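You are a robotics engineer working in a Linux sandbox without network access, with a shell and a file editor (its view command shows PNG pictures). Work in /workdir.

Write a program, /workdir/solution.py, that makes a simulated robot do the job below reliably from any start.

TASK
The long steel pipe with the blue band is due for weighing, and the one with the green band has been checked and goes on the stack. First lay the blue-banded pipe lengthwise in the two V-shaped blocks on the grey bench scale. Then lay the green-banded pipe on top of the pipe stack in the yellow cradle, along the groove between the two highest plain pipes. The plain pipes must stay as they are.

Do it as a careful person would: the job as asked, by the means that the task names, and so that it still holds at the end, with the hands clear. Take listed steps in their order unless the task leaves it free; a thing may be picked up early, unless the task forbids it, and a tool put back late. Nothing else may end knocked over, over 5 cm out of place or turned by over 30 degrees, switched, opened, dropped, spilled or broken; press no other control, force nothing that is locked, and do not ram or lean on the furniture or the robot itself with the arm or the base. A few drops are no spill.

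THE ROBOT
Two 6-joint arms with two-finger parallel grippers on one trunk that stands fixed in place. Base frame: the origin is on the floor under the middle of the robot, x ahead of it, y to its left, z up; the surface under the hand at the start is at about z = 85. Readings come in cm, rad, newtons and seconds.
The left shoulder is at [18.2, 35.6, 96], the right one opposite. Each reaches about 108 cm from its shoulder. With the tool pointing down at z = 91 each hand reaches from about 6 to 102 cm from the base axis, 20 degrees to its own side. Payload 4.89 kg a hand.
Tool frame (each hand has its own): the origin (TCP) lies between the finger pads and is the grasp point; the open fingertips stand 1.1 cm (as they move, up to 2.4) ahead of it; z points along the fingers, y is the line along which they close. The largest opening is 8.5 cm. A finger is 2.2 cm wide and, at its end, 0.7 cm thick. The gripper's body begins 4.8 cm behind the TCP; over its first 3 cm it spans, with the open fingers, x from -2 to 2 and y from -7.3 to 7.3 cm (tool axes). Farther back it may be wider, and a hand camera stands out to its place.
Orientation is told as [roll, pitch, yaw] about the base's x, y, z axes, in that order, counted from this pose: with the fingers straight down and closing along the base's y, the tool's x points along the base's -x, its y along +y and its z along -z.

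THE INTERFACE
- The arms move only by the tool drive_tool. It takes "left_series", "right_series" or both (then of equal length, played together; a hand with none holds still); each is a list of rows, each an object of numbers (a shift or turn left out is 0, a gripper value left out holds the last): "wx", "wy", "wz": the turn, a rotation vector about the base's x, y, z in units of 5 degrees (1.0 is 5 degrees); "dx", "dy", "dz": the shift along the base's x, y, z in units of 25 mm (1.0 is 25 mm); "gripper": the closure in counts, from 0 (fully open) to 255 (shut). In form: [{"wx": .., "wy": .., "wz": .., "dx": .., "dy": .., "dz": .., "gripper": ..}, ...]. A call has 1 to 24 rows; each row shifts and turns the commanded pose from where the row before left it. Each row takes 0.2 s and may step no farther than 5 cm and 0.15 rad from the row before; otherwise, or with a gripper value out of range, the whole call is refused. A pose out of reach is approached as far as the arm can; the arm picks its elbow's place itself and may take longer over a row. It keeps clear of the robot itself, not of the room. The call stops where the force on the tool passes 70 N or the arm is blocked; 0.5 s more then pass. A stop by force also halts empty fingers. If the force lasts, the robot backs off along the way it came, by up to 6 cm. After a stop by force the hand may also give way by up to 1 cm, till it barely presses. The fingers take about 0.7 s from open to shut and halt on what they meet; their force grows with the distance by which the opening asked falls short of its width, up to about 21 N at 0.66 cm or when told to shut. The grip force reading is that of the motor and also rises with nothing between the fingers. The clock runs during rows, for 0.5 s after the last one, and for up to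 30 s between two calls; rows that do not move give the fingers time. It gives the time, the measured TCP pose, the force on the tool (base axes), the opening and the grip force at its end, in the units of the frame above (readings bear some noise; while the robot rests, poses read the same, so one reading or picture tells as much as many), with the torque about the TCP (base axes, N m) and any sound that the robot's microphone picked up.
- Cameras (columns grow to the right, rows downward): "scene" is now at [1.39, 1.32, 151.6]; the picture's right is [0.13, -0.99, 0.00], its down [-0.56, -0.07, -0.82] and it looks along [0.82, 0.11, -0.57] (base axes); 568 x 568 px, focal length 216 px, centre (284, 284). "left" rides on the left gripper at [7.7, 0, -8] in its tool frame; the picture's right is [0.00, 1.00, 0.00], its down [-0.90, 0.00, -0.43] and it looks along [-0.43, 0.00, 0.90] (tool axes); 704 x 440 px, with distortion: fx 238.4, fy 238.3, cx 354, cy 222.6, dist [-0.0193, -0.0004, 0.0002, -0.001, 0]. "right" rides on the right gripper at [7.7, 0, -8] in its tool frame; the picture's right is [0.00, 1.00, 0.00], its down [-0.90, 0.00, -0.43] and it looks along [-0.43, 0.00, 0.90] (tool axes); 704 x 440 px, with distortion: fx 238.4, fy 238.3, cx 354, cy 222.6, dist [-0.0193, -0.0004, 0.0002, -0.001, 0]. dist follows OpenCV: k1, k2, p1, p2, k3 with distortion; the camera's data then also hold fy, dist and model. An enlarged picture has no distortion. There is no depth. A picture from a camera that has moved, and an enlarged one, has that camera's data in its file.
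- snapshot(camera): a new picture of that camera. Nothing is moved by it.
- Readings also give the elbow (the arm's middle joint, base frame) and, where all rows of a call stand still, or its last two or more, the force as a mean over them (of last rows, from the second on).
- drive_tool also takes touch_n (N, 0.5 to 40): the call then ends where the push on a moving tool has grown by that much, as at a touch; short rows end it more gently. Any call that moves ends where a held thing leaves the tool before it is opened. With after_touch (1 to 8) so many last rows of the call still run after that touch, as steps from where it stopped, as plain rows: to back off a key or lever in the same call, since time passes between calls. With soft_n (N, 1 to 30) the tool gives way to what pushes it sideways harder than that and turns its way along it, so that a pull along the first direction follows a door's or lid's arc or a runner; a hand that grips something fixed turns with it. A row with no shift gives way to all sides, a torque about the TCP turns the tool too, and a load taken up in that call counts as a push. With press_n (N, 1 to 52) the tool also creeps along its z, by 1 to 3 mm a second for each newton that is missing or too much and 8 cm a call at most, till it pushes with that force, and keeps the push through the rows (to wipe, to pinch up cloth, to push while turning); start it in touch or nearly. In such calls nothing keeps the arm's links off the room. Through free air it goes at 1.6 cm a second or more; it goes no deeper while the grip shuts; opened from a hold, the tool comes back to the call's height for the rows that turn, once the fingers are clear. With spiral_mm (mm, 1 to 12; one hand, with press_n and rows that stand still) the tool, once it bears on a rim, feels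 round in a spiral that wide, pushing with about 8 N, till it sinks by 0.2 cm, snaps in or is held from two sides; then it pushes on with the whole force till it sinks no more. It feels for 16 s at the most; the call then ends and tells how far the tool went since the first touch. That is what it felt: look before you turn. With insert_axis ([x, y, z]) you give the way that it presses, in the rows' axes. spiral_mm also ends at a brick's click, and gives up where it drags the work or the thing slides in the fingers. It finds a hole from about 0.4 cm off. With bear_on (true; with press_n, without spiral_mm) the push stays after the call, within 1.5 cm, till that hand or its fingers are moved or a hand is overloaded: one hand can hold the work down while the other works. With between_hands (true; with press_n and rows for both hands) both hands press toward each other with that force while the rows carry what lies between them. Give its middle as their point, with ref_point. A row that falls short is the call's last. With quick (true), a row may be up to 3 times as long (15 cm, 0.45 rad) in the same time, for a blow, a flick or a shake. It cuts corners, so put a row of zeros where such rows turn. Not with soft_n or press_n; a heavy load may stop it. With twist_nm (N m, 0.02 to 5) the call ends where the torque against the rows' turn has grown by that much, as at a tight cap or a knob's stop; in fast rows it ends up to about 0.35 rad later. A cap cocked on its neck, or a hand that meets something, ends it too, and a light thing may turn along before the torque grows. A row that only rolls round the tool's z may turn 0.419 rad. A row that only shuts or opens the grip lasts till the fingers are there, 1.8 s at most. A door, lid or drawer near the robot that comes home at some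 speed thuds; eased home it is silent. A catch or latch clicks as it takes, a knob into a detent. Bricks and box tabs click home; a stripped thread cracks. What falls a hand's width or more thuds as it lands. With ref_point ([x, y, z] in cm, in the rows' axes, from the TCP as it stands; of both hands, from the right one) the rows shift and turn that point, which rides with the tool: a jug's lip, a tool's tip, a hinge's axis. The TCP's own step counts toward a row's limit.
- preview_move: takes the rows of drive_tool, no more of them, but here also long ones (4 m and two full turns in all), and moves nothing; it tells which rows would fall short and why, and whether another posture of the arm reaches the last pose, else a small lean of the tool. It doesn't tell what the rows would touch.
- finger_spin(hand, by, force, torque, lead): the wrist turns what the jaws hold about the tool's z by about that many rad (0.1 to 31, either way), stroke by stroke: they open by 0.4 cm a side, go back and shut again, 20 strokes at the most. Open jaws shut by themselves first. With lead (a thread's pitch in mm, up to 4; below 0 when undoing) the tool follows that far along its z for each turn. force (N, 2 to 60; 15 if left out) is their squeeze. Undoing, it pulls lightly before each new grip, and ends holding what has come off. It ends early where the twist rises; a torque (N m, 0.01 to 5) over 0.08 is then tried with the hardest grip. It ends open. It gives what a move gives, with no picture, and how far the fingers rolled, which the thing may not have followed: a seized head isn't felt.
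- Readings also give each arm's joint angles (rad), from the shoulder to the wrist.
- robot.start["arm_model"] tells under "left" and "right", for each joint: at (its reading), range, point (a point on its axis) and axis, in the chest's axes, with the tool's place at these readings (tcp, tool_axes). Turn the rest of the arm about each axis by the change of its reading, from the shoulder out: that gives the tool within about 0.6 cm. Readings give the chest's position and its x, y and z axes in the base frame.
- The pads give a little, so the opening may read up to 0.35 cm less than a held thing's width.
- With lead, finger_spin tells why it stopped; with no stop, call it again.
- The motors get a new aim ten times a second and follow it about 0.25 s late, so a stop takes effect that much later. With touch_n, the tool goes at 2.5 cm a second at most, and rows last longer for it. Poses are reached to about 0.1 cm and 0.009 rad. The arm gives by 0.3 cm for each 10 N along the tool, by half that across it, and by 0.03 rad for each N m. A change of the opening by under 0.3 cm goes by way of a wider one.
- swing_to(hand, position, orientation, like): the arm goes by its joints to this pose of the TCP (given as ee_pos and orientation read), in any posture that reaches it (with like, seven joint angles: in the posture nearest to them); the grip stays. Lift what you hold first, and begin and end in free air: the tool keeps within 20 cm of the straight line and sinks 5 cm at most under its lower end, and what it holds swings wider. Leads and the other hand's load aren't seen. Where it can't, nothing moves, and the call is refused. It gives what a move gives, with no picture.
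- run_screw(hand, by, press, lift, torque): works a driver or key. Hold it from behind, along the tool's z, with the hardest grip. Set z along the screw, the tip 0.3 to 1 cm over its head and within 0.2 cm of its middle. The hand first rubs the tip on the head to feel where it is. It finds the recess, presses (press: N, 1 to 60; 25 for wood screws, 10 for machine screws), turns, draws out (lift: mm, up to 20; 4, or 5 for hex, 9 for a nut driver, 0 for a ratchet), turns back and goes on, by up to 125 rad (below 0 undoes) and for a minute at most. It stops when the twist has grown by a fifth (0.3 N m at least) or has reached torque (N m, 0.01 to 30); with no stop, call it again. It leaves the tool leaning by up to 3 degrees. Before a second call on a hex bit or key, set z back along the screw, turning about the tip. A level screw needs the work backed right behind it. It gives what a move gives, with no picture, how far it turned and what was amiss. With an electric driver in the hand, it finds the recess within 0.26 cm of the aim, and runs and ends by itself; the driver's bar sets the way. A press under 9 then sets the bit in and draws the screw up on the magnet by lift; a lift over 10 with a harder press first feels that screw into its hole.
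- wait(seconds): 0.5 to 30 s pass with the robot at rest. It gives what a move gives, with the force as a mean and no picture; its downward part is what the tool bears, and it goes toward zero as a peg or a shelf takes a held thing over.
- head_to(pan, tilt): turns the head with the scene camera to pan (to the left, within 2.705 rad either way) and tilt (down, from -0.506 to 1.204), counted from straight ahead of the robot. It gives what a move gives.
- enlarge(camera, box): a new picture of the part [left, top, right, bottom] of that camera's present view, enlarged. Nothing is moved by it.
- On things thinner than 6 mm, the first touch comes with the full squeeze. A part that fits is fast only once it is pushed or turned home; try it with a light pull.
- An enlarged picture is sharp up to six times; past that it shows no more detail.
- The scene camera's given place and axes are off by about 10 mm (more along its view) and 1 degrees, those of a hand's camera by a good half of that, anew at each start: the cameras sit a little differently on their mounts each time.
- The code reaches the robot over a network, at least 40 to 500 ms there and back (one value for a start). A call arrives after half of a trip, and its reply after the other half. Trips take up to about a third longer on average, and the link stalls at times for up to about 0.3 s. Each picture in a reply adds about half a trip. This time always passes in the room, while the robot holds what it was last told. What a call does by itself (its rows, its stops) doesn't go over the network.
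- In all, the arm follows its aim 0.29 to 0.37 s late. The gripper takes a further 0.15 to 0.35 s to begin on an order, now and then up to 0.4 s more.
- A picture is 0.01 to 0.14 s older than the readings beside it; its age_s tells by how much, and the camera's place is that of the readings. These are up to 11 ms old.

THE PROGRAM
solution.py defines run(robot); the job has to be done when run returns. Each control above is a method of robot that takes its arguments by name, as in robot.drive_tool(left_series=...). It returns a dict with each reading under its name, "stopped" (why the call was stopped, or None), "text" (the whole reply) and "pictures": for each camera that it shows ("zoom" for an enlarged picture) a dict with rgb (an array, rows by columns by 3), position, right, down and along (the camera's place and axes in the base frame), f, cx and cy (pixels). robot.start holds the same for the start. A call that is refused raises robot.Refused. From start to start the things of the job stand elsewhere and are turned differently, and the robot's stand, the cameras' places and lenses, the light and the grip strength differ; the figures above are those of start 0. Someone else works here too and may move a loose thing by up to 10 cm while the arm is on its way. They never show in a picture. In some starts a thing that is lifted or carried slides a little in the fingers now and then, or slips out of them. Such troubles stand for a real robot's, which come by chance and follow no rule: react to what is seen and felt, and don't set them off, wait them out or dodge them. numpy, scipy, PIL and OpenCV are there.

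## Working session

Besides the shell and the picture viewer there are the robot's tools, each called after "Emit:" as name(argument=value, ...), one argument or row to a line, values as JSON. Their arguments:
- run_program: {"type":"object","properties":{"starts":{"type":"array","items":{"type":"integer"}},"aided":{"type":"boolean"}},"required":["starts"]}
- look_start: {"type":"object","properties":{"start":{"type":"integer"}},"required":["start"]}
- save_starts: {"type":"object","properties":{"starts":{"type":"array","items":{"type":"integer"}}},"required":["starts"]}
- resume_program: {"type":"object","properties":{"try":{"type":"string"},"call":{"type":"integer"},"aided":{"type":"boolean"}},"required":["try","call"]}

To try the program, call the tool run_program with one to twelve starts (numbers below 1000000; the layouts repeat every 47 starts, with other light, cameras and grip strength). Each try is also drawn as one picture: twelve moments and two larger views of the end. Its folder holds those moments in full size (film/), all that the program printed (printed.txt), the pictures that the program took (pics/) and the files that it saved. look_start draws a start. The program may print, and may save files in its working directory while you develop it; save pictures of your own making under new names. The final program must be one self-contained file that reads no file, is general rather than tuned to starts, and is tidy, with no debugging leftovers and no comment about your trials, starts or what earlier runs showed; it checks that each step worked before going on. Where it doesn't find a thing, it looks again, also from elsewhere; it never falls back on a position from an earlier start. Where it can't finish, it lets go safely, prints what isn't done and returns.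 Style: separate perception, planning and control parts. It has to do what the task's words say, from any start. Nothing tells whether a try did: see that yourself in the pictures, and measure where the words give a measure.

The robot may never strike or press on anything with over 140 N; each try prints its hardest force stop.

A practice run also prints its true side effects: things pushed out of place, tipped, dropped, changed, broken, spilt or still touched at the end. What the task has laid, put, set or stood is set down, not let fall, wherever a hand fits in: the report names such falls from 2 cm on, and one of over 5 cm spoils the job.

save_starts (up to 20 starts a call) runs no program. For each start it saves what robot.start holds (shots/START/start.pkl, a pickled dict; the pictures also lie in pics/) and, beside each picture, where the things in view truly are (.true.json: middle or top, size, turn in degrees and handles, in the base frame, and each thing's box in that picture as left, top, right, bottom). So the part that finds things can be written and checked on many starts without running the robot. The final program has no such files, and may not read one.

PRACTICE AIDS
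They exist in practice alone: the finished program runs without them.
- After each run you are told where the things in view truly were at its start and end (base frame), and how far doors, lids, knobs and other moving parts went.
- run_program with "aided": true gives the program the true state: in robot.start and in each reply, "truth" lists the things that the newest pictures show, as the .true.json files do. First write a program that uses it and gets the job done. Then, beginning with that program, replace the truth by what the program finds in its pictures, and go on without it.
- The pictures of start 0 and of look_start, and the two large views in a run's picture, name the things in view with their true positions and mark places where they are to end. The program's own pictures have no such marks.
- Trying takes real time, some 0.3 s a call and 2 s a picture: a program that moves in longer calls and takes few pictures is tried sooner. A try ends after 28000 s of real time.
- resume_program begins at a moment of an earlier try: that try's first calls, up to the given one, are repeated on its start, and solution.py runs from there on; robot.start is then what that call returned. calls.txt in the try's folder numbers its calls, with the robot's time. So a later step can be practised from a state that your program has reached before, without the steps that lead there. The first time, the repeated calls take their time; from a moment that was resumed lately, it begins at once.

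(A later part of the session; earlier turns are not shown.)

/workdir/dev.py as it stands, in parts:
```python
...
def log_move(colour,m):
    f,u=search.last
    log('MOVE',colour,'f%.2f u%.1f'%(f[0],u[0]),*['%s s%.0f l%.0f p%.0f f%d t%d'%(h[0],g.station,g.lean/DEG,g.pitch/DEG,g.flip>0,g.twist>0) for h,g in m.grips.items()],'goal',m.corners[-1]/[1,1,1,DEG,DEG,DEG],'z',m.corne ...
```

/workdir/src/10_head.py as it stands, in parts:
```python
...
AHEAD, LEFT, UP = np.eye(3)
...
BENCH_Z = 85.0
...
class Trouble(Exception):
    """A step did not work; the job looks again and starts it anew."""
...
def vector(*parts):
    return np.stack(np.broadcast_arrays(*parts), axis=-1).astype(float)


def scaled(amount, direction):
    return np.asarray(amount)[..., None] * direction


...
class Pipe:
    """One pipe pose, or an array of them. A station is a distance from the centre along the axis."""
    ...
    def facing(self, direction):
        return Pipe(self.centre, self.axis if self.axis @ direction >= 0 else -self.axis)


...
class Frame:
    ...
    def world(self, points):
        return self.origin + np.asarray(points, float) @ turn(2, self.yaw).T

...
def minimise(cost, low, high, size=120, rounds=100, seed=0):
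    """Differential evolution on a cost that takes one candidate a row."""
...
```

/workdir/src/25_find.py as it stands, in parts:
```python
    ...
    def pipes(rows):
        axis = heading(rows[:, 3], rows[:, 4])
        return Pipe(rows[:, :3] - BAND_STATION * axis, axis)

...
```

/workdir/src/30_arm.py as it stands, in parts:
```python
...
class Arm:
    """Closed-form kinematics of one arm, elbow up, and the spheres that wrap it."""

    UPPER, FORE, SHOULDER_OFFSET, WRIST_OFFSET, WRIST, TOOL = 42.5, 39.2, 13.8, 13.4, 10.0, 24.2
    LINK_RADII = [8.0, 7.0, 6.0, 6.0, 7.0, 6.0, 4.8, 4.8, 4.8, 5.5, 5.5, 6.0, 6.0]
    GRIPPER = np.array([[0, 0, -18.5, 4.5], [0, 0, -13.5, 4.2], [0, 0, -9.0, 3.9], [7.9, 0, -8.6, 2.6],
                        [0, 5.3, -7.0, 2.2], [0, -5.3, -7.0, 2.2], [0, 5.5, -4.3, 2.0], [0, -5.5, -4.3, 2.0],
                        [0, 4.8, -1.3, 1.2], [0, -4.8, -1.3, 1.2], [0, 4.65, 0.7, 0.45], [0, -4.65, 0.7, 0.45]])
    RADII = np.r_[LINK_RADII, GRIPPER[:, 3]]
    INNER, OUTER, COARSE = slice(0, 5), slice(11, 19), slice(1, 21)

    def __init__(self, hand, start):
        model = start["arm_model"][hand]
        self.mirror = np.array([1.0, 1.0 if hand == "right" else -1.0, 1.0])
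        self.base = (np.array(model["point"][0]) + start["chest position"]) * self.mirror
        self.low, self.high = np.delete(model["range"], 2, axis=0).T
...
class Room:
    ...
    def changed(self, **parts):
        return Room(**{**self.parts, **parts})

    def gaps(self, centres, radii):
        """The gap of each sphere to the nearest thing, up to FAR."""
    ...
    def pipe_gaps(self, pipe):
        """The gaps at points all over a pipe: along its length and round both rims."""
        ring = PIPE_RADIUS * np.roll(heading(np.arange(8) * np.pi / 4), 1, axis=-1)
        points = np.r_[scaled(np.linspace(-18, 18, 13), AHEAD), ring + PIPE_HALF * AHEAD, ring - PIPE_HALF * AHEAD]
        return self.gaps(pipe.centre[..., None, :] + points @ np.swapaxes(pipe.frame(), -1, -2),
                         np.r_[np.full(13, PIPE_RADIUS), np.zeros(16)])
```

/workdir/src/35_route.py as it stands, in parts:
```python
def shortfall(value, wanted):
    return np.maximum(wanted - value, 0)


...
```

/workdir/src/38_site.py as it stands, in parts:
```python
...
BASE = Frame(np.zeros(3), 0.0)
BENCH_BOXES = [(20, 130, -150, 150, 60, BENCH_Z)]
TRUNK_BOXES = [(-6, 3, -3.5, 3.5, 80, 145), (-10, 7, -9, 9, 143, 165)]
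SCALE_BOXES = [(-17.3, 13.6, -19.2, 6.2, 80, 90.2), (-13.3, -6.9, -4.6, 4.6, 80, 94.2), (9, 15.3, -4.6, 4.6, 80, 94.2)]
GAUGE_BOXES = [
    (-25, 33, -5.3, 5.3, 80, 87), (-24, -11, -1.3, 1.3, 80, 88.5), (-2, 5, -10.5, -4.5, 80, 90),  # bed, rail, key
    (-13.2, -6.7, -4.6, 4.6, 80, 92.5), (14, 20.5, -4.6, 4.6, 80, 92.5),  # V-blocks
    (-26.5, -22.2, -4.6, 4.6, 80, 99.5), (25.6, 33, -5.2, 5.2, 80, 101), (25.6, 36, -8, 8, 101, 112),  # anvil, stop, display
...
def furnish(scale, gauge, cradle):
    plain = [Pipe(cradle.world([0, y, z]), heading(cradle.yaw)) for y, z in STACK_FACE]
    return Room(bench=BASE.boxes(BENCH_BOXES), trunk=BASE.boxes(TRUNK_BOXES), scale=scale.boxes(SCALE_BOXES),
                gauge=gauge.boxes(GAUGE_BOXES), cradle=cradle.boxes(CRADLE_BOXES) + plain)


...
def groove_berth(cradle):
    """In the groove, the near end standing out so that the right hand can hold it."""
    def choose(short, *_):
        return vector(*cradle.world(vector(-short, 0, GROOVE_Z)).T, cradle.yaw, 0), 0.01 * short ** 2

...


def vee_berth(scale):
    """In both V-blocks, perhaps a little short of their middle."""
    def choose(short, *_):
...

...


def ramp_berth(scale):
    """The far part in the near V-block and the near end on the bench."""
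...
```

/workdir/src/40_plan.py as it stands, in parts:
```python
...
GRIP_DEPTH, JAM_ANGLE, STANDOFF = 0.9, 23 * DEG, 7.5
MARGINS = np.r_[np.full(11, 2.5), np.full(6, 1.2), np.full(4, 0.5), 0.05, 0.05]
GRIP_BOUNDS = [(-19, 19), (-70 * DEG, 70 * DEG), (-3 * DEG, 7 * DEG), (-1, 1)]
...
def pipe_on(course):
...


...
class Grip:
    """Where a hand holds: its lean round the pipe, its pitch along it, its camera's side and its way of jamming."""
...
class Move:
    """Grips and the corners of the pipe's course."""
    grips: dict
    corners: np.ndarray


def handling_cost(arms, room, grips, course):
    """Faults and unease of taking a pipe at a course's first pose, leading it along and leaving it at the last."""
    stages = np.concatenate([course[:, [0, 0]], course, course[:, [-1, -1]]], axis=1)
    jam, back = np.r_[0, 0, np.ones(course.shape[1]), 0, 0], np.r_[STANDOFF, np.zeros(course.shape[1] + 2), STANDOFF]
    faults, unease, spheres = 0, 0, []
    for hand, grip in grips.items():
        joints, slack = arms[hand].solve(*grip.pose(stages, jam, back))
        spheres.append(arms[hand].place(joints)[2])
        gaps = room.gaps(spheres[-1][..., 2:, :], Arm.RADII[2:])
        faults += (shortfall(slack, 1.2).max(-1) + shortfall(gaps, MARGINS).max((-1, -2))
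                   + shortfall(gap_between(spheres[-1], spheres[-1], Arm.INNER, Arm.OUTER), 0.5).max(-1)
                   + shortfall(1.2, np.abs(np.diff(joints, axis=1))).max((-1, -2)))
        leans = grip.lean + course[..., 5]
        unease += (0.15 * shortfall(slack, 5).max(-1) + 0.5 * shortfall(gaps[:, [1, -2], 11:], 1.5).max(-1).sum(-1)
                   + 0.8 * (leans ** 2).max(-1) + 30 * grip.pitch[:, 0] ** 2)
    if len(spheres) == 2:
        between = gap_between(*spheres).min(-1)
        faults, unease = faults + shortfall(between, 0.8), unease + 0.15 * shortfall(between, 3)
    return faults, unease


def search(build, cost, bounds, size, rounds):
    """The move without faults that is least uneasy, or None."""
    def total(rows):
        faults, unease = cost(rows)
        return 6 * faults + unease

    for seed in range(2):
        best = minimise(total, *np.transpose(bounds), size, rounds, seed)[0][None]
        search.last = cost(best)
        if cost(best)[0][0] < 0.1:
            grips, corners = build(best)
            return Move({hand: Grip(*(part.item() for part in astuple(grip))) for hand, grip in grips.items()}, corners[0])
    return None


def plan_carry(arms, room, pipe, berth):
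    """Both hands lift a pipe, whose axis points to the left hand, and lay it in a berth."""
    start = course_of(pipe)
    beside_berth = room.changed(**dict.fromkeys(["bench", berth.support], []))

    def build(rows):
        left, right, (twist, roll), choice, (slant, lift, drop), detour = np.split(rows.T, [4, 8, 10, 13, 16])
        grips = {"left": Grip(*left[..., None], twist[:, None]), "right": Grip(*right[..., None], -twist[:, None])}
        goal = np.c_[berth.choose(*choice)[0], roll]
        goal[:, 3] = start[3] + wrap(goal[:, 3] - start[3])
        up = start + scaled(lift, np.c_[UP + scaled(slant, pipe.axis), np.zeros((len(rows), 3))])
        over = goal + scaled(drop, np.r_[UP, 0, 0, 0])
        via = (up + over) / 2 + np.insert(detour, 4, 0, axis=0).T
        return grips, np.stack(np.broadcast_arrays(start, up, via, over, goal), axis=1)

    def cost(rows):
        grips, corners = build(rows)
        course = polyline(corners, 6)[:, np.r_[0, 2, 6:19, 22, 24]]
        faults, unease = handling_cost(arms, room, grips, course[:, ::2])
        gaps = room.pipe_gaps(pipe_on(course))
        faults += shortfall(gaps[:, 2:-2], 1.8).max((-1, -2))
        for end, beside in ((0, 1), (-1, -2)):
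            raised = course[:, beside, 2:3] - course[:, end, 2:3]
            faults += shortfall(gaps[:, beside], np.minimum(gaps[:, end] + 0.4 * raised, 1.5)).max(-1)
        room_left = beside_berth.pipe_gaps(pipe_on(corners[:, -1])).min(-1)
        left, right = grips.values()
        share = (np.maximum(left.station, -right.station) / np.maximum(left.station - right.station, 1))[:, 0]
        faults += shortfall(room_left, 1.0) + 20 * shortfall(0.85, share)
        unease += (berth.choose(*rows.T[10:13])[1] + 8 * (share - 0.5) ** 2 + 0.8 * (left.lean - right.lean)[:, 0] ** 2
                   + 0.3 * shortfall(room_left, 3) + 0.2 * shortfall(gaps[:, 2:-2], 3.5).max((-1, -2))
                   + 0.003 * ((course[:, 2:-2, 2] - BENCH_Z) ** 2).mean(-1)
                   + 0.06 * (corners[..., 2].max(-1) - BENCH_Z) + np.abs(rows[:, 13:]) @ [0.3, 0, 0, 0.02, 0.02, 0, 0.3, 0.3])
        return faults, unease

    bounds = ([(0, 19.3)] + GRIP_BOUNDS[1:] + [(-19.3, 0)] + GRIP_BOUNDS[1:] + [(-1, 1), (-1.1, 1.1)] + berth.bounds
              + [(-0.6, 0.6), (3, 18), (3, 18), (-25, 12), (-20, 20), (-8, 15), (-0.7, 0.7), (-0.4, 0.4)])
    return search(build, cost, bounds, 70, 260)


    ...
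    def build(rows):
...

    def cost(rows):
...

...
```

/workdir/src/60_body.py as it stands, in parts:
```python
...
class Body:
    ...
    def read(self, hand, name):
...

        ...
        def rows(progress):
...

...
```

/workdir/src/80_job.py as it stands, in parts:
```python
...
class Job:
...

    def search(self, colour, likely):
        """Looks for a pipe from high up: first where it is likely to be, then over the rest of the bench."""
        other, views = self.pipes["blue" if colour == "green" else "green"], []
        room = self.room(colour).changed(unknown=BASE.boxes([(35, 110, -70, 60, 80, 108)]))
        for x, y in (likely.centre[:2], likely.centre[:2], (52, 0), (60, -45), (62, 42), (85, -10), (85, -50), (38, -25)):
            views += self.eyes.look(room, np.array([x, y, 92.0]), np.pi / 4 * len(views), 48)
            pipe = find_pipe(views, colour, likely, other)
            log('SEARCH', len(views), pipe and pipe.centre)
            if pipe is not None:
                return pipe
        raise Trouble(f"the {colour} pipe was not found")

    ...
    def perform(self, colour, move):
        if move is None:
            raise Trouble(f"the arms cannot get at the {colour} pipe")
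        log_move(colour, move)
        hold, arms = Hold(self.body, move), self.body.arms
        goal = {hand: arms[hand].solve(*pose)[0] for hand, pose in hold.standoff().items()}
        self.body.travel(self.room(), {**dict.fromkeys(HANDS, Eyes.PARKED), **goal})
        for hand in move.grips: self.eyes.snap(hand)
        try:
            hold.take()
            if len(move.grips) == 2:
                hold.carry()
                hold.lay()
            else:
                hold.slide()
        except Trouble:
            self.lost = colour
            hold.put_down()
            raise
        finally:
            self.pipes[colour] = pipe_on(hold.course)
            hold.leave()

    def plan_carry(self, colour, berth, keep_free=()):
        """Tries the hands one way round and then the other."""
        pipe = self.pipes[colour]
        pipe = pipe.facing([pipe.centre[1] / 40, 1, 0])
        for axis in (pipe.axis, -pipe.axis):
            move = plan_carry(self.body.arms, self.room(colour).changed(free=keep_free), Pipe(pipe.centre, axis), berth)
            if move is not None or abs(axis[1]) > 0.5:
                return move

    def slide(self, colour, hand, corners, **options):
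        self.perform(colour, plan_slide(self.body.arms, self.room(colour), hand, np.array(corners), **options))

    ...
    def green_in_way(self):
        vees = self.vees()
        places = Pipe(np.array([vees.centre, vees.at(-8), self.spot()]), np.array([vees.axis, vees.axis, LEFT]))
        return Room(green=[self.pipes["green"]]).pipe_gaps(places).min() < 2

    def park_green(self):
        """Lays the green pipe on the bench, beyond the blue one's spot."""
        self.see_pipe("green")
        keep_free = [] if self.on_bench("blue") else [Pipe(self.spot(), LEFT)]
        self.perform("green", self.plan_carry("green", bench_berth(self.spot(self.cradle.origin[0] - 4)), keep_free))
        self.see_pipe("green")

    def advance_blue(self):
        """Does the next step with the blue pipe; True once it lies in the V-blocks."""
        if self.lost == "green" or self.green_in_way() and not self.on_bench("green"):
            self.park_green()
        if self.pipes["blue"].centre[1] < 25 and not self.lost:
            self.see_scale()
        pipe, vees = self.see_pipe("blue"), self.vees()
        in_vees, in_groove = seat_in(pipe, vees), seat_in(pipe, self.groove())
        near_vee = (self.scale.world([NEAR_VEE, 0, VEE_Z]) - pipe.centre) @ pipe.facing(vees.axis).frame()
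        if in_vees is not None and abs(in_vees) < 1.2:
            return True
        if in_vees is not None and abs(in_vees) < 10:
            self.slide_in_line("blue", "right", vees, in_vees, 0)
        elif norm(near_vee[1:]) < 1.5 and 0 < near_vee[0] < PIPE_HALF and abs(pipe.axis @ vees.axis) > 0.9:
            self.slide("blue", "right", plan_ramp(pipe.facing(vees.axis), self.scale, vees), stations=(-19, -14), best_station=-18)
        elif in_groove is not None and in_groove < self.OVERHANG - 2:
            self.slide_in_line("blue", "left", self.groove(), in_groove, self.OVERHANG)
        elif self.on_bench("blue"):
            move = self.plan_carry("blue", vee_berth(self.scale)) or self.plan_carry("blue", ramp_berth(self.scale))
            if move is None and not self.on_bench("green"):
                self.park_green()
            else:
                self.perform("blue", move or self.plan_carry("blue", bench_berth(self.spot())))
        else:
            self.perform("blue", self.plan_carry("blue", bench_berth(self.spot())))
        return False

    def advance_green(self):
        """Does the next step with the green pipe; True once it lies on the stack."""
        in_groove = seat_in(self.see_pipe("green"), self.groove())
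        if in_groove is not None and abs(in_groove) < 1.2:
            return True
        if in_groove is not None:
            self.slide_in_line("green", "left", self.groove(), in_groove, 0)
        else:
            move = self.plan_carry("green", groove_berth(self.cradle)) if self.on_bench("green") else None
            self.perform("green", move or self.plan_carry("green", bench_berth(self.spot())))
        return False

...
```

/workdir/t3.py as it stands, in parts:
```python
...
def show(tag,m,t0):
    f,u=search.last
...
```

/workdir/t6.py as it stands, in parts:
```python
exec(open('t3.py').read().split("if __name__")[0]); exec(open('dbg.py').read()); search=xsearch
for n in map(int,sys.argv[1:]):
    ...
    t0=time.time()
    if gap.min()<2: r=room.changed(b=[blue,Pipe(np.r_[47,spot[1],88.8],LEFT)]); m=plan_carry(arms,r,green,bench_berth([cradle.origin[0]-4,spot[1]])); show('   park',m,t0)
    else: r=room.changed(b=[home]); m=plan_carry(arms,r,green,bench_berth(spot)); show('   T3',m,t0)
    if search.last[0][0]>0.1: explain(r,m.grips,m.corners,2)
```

View /workdir/pics/a.png

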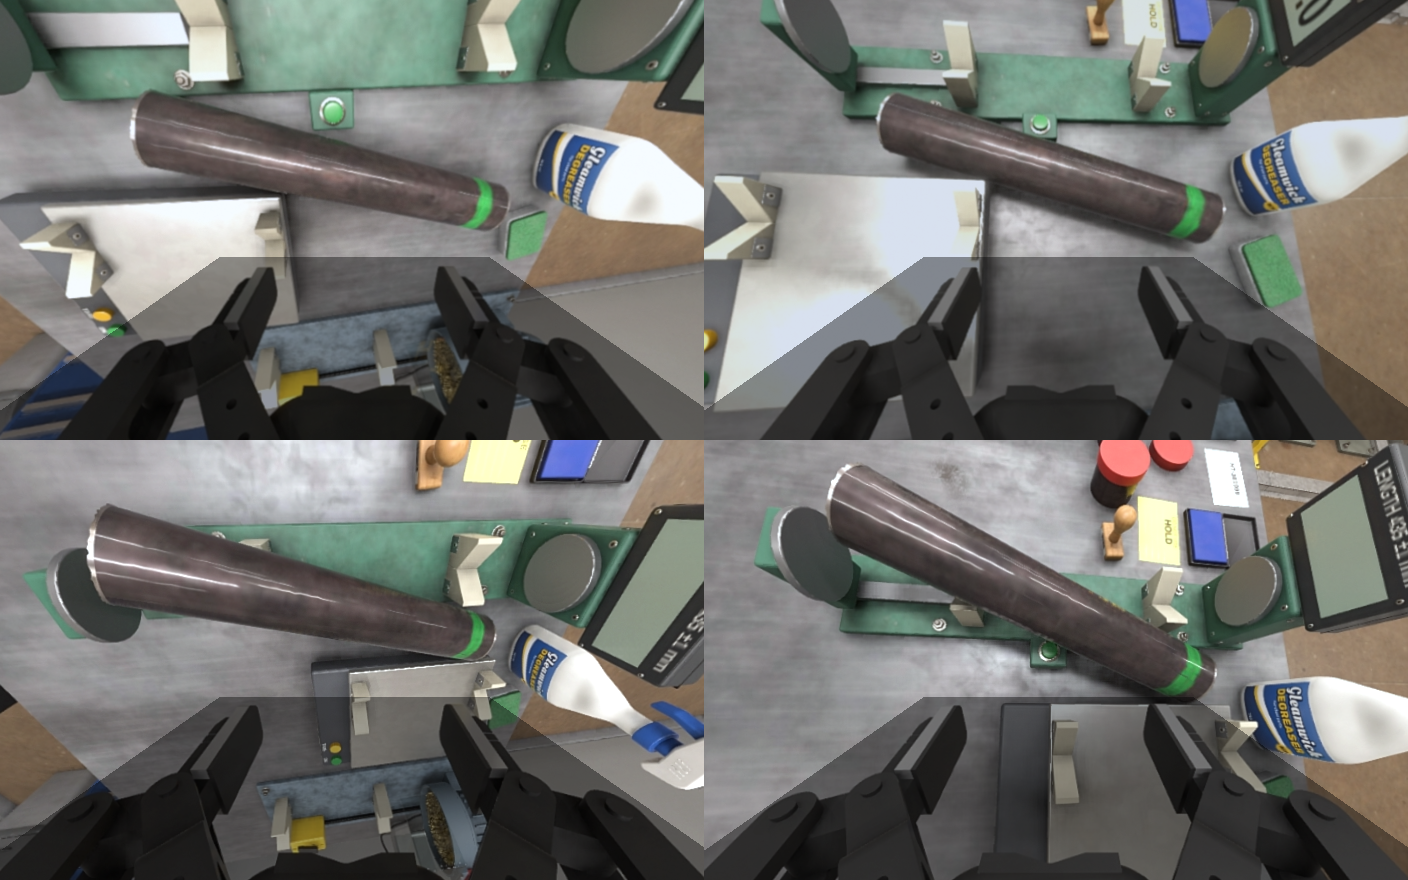

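```bash
cd /workdir; python3 - <<'E'
s=open('src/30_arm.py').read()
s=s.replace("[0, 4.8, -1.3, 1.2], [0, -4.8, -1.3, 1.2], [0, 4.65, 0.7, 0.45], [0, -4.65, 0.7, 0.45]])","[0, 4.8, -1.3, 1.2], [0, -4.8, -1.3, 1.2]]\n                       + [[x, y, 0.7, 0.45] for x in (-0.7, 0.7) for y in (-4.6, 4.6)])")
open('src/30_arm.py','w').write(s)
s=open('src/38_site.py').read()
s=s.replace("(-13.3, -6.9, -4.6, 4.6, 80, 94.2), (9, 15.3, -4.6, 4.6, 80, 94.2)]","(-11.6, -8.6, -4.2, 4.2, 80, 94.2), (10.7, 13.6, -4.2, 4.2, 80, 94.2)]")
s=s.replace("(-13.2, -6.7, -4.6, 4.6, 80, 92.5), (14, 20.5, -4.6, 4.6, 80, 92.5)","(-11.5, -8.4, -4.2, 4.2, 80, 92.5), (15.7, 18.8, -4.2, 4.2, 80, 92.5)")
s=s.replace("(-2, 5, -10.5, -4.5, 80, 90)","(-1, 4, -9.6, -5, 80, 89.3)")
s=s.replace("BENCH_BOXES = [(20, 130, -150, 150, 60, BENCH_Z)]","BRUSH = 0.5  # The bench and the stack may be brushed by a fingertip, so they count as this much lower.\nBENCH_BOXES = [(20, 130, -150, 150, 60, BENCH_Z - BRUSH)]")
s=s.replace("cradle.world([0, y, z])","cradle.world([0, y, z - BRUSH])")
open('src/38_site.py','w').write(s)
s=open('src/40_plan.py').read()
s=s.replace("np.full(4, 0.5), 0.05, 0.05]","np.full(8, 0.55)]").replace("shortfall(gaps[:, [1, -2], 11:], 1.5)","shortfall(gaps[:, [1, -2], 11:], 2.0)")
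s=s.replace("(slant, lift, drop), detour = np.split(rows.T, [4, 8, 10, 13, 16])","slant, (lift, drop), detour = np.split(rows.T, [4, 8, 10, 13, 15, 17])")
s=s.replace("up = start + scaled(lift, np.c_[UP + scaled(slant, pipe.axis), np.zeros((len(rows), 3))])","up = start + scaled(lift, vector(*slant, 1, 0, 0, 0))")
s=s.replace("shortfall(gaps[:, 2:-2], 1.8)","shortfall(gaps[:, 2:-2], 2.1)")
s=s.replace('''            faults += shortfall(gaps[:, beside], np.minimum(gaps[:, end] + 0.4 * raised, 1.5)).max(-1)
''','''            faults += shortfall(gaps[:, beside], np.minimum(gaps[:, end], 1.0) - 0.1).max(-1)
            unease += 1.5 * shortfall(gaps[:, beside], np.minimum(gaps[:, end] + 0.5 * raised, 2)).max(-1)
''')
s=s.replace("@ [0.3, 0, 0, 0.02,","@ [0.3, 0.3, 0, 0, 0.02,").replace("+ [(-0.6, 0.6), (3, 18)","+ [(-0.7, 0.7), (-0.7, 0.7), (3, 18)")
s=s.replace("shortfall(gaps[:, 2:-2], 3.5)","shortfall(gaps[:, 2:-2], 4)")
a=s.index("def search("); b=s.index("def plan_carry")
s=s[:a]+'''def search(build, cost, bounds, size, rounds):
    """The move with the least faults, and among those the least uneasy one."""
    def total(rows):
        faults, unease = cost(rows)
        return 6 * faults + unease

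    found = []
    for seed in range(3):
        found.append(minimise(total, *np.transpose(bounds), size, rounds, seed))
        best = min(found, key=lambda result: result[1])[0][None]
        faults = cost(best)[0][0]
        if faults < 0.1 or faults > 3 and seed > 0:
            break
    search.last = cost(best)
    grips, corners = build(best)
    return Move({hand: Grip(*(part.item() for part in astuple(grip))) for hand, grip in grips.items()}, corners[0], faults)


def first_sound(moves):
    """The first of some moves that has no faults, else the one with the least."""
    seen = []
    for move in moves:
        if move.faults < 0.1:
            return move
        seen.append(move)
    return min(seen, key=lambda move: move.faults)


'''+s[b:]
s=s.replace('''    """Grips and the corners of the pipe's course."""
    grips: dict
    corners: np.ndarray
''','''    """Grips, the corners of the pipe's course, and by how many cm they fall short of the safety margins."""
    grips: dict
    corners: np.ndarray
    faults: float

    def doable(self):
        return self.faults < 0.7
''')
open('src/40_plan.py','w').write(s)
s=open('src/80_job.py').read()
a=s.index("    def plan_carry("); b=s.index("    def slide(")
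s=s[:a]+'''    def plan_carry(self, colour, *berths, keep_free=()):
        """A carry into the first berth that will do; a pipe that points at the robot is tried both ways round."""
        pipe = self.pipes[colour].facing([self.pipes[colour].centre[1] / 40, 1, 0])
        room = self.room(colour).changed(free=keep_free)
        axes = [pipe.axis] if abs(pipe.axis[1]) > 0.5 or abs(pipe.centre[1]) > 18 else [pipe.axis, -pipe.axis]
        return first_sound(plan_carry(self.body.arms, room, Pipe(pipe.centre, axis), berth) for berth in berths for axis in axes)

'''+s[b:]
s=s.replace("        if move is None:\n            raise Trouble(f\"the arms cannot get at the {colour} pipe\")\n        log_move(colour, move)\n","        log_move(colour, move)\n        if not move.doable():\n            raise Trouble(f\"the arms cannot get at the {colour} pipe\")\n")
s=s.replace(" - 4)), keep_free))"," - 3)), keep_free=keep_free))")
s=s.replace('''self.plan_carry("blue", vee_berth(self.scale)) or self.plan_carry("blue", ramp_berth(self.scale))
            if move is None and''','''self.plan_carry("blue", vee_berth(self.scale), ramp_berth(self.scale))
            if not move.doable() and''').replace('''self.perform("blue", move or self''','''self.perform("blue", move if move.doable() else self''')
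s=s.replace('''self.perform("green", move or self''','''self.perform("green", move if move and move.doable() else self''')
s=s.replace("pipe_gaps(places).min() < 2","pipe_gaps(places).min() < 4")
open('src/80_job.py','w').write(s)
s=open('dev.py').read()
s=s.replace("'f%.2f u%.1f'%(f[0],u[0])","'f%.2f u%.1f'%(m.faults,u[0])")
open('dev.py','w').write(s)
s=open('t6.py').read()
s=s.replace("; search=xsearch","").replace("gap.min()<2","gap.min()<4").replace("-4,spot","-3,spot")
s=s.replace("show('   park',m,t0)","show('   park',m,t0); show('   T4',plan_carry(arms,room,pipe_on(m.corners[-1]),groove_berth(cradle)),t0)").replace(">0.1: explain",">0.5: explain")
open('t6.py','w').write(s)
E
export OMP_NUM_THREADS=1 OPENBLAS_NUM_THREADS=1; (python3 t6.py 8 10 19 14 0; python3 t5.py 4 43 0) >/tmp/a & python3 t6.py 31 40 46 16 4; wait; cat /tmp/a
```

```text
31 Pipe(centre=array([ 72.3, -26.9,  90.5]), axis=array([ 0. ,  1. , -0.1])) [-3.  -0.3  6. ]
   park f0.00 u2.1 3s l s12 l-16 p-1 f1 t0 r s-9 l-22 p-0 f1 t1 goal [72.9  5.  88.8 90.   0.  19.1] z [ 90.5 101.   96.5  98.5  88.8]
   T4 f0.00 u7.5 7s l s11 l-8 p-1 f0 t1 r s-19 l23 p-1 f0 t0 goal [ 69.   45.  110.9   0.    0.   17.2] z [ 88.8  91.8 109.  114.4 110.9]
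40 Pipe(centre=array([ 79.8, -45.2,  88.7]), axis=array([-0.9,  0.3, -0. ])) [3.1 4.8 6. ]
   park f2.60 u6.6 11s l s19 l34 p-2 f1 t0 r s-11 l5 p-1 f1 t1 goal [67.3 -0.5 88.8 68.   0.  -8. ] z [ 88.7 105.   94.8 100.7  88.8]
   T4 f0.00 u6.7 14s l s10 l-3 p-1 f0 t0 r s-19 l22 p-1 f0 t1 goal [ 69.5  40.  110.9   0.    0.    9.6] z [ 88.8  91.8 104.8 115.2 110.9]
46 Pipe(centre=array([ 82.9, -33.5,  92.7]), axis=array([-0.9,  0.3,  0.2])) [5. 5. 6.]
   T3 f0.00 u7.2 4s l s19 l33 p-3 f1 t1 r s-3 l9 p-3 f1 t0 goal [ 46.9   5.1  88.8  92.4   0.  -11.6] z [ 92.7 105.8  94.3  92.2  88.8]
16 Pipe(centre=array([ 77.9, -28.1,  95.1]), axis=array([-1. , -0.2, -0.1])) [6. 6. 6.]
   T3 f0.00 u4.3 4s l s7 l32 p-2 f1 t1 r s-6 l-1 p2 f1 t0 goal [  46.6    5.2   88.8 -270.7    0.    -8.6] z [ 95.1 103.7  95.2  91.8  88.8]
4 Pipe(centre=array([ 73.7, -26.2,  89.9]), axis=array([ 0.2,  1. , -0. ])) [6. 6. 6.]
   T3 f0.00 u1.8 3s l s16 l-11 p-0 f1 t0 r s-16 l-6 p0 f1 t1 goal [47.2  5.3 88.8 93.4  0.   8.7] z [89.9 99.9 99.9 92.3 88.8]
8 Pipe(centre=array([ 75.8, -24.9,  94.6]), axis=array([-1., -0., -0.])) [6. 6. 6.]
   T3 f0.00 u4.3 3s l s5 l27 p-2 f1 t1 r s-9 l-2 p0 f1 t0 goal [  46.5    8.2   88.8 -271.     0.    -4.1] z [ 94.6 100.   96.2  91.8  88.8]
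10 Pipe(centre=array([ 58.8, -24.7,  93.4]), axis=array([-0.8,  0.6, -0.2])) [ 5.6  5.5 -6.2]
   park f0.00 u3.8 3s l s9 l16 p-0 f1 t0 r s-11 l10 p0 f1 t1 goal [ 74.4  -0.   88.8  90.    0.  -13.3] z [ 93.4 111.4  96.9  98.5  88.8]
   T4 f0.00 u6.8 7s l s10 l-3 p-1 f0 t0 r s-19 l21 p-1 f0 t1 goal [ 69.4  40.  110.9   0.    0.    8.7] z [ 88.8  91.8 107.4 114.8 110.9]
19 Pipe(centre=array([ 72.4, -25.3,  90.3]), axis=array([ 0.,  1., -0.])) [-2.7  0.   6. ]
   park f0.00 u2.1 4s l s13 l-16 p-1 f1 t0 r s-11 l-20 p-0 f1 t1 goal [73.   5.  88.8 90.   0.  19.4] z [ 90.3 101.   96.6  98.5  88.8]
   T4 f0.00 u7.5 7s l s11 l-9 p-1 f0 t1 r s-19 l23 p-1 f0 t0 goal [ 68.9  45.  110.9   0.    0.   17.7] z [ 88.8  91.8 107.  114.8 110.9]
14 Pipe(centre=array([ 79.6, -34.3,  92.8]), axis=array([-0.9, -0.3, -0.2])) [4.4 4.4 6. ]
   T3 f0.19 u7.0 11s l s4 l41 p-3 f1 t0 r s-9 l7 p6 f1 t1 goal [  46.6    7.3   88.8 -267.9    0.   -14.4] z [ 92.8 110.8 106.1  92.2  88.8]
0 Pipe(centre=array([ 79.8, -20. ,  94.6]), axis=array([-1., -0., -0.])) [6. 6. 6.]
   T3 f0.00 u3.6 4s l s9 l15 p-2 f1 t1 r s-8 l-14 p-1 f1 t0 goal [  45.9   15.6   88.8 -270.3    0.     0. ] z [ 94.6 107.7  94.9  92.3  88.8]Traceback (most recent call last):
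  File "/workdir/t5.py", line 5, in <module>
    if sys.argv[1]=='4': t0=time.time(); m=plan_carry(arms,room,bp,groove_berth(cradle)); show(f'{n} T4 {cradle.origin[:2]}',m,t0)
                                           ~~~~~~~~~~^^^^^^^^^^^^^^^^^^^^^^^^^^^^^^^^^^^
  File "<string>", line 814, in plan_carry
  File "<string>", line 16, in xsearch
TypeError: Move.__init__() missing 1 required positional argument: 'faults'
```

```bash
cd /workdir; ls; wc -l src/*; cat mk.sh; cat dev.py
```

```text
data
dbg.py
dev.py
e1.py
e2.py
e3.py
geo.py
kin.py
last.sh
lib.py
mk.sh
mont.py
pics
runs
shots
solution.py
src
start0
t1.py
t2.py
t3.py
t4.py
t5.py
t6.py
tr.py
xlib.py
  160 src/10_head.py
  133 src/20_view.py
  123 src/25_find.py
  120 src/30_arm.py
   69 src/35_route.py
   71 src/38_site.py
  163 src/40_plan.py
   89 src/60_body.py
  168 src/65_hold.py
   62 src/70_eyes.py
  210 src/80_job.py
 1368 total
#!/bin/bash
cat src/[0-9]*.py dev.py $1 > solution.py

import pickle, time as _time
_LOG=open('log.txt','w'); _KEEP=[]; _T={}; _B=[None]
def log(*a):
    _LOG.write(' '.join(str(np.round(v,2).tolist()) if isinstance(v,(np.ndarray,float,np.floating)) else str(v) for v in a)+'\n'); _LOG.flush()
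def _truth(state):
    for t in state.get('truth',[]): _T[t['name']]=t
def trace(body,steps,gripper,options):
    import inspect
    s=body.state; _truth(s); _B[0]=body
    names=[f.function for f in inspect.stack()[2:6] if f.function not in('nudge','follow','send','perform','advance_blue','advance_green')]
    if 'travel' in names and not s['stopped'] and 'out of reach' not in s['text']: return
    parts=[]
    for h in steps:
        p,ax=body.pose(h); parts.append('%s %s F%s T%.1f o%.2f'%(h[0].upper(),' '.join('%.1f'%v for v in p),np.round(body.force(h)).astype(int).tolist(),body.read(h,'wrist_torque')@ax[:,2],body.read(h,'opening')))
    near=[t for n,t in _T.items() if 'marked' in n]; p=body.pose(list(steps)[0])[0]
    near=min(near,key=lambda t:norm(np.array(t['centre'])-p)) if near else None
    log('  %.0f'%s['time'],'/'.join(names[:2]),*parts,'|',near and near['centre'],(s['stopped'] or '')[:70],'OOR' if 'out of reach' in s['text'] else '')
def keep(hand,picture,spheres):
    p=dict(picture); p['rgb']=cv2.imencode('.png',p['rgb'])[1]
    pickle.dump((hand,p,spheres,dict(_T),_B[0].state['time']),open('view%03d.pkl'%len(_KEEP),'wb')); _KEEP.append(0)
def report(job,what=None):
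    for c,p in job.pipes.items():
        t=_T.get(c+'-marked steel pipe')
        if what==c: log('SEE v%d'%len(_KEEP),c,np.array([x[-2:] for x in find_pipe.last]).round(1),*(('NONE',) if job.lost==c else (p.centre,course_of(p)[3:5]/DEG,'err',t and p.centre-t['centre'])))
    for n in('scale','gauge','cradle'):
        f=getattr(job,n)
        if what in(None,n): log('SEE v%d'%len(_KEEP),n,*(('NONE',) if f is None else (f.origin[:2],f.yaw/DEG)),_T.get('scale cradle',{}).get('top') if n=='scale' else '')
def log_move(colour,m):
    f,u=search.last
    log('MOVE',colour,'f%.2f u%.1f'%(m.faults,u[0]),*['%s s%.0f l%.0f p%.0f f%d t%d'%(h[0],g.station,g.lean/DEG,g.pitch/DEG,g.flip>0,g.twist>0) for h,g in m.grips.items()],'goal',m.corners[-1]/[1,1,1,DEG,DEG,DEG],'z',m.corners[:,2])
```

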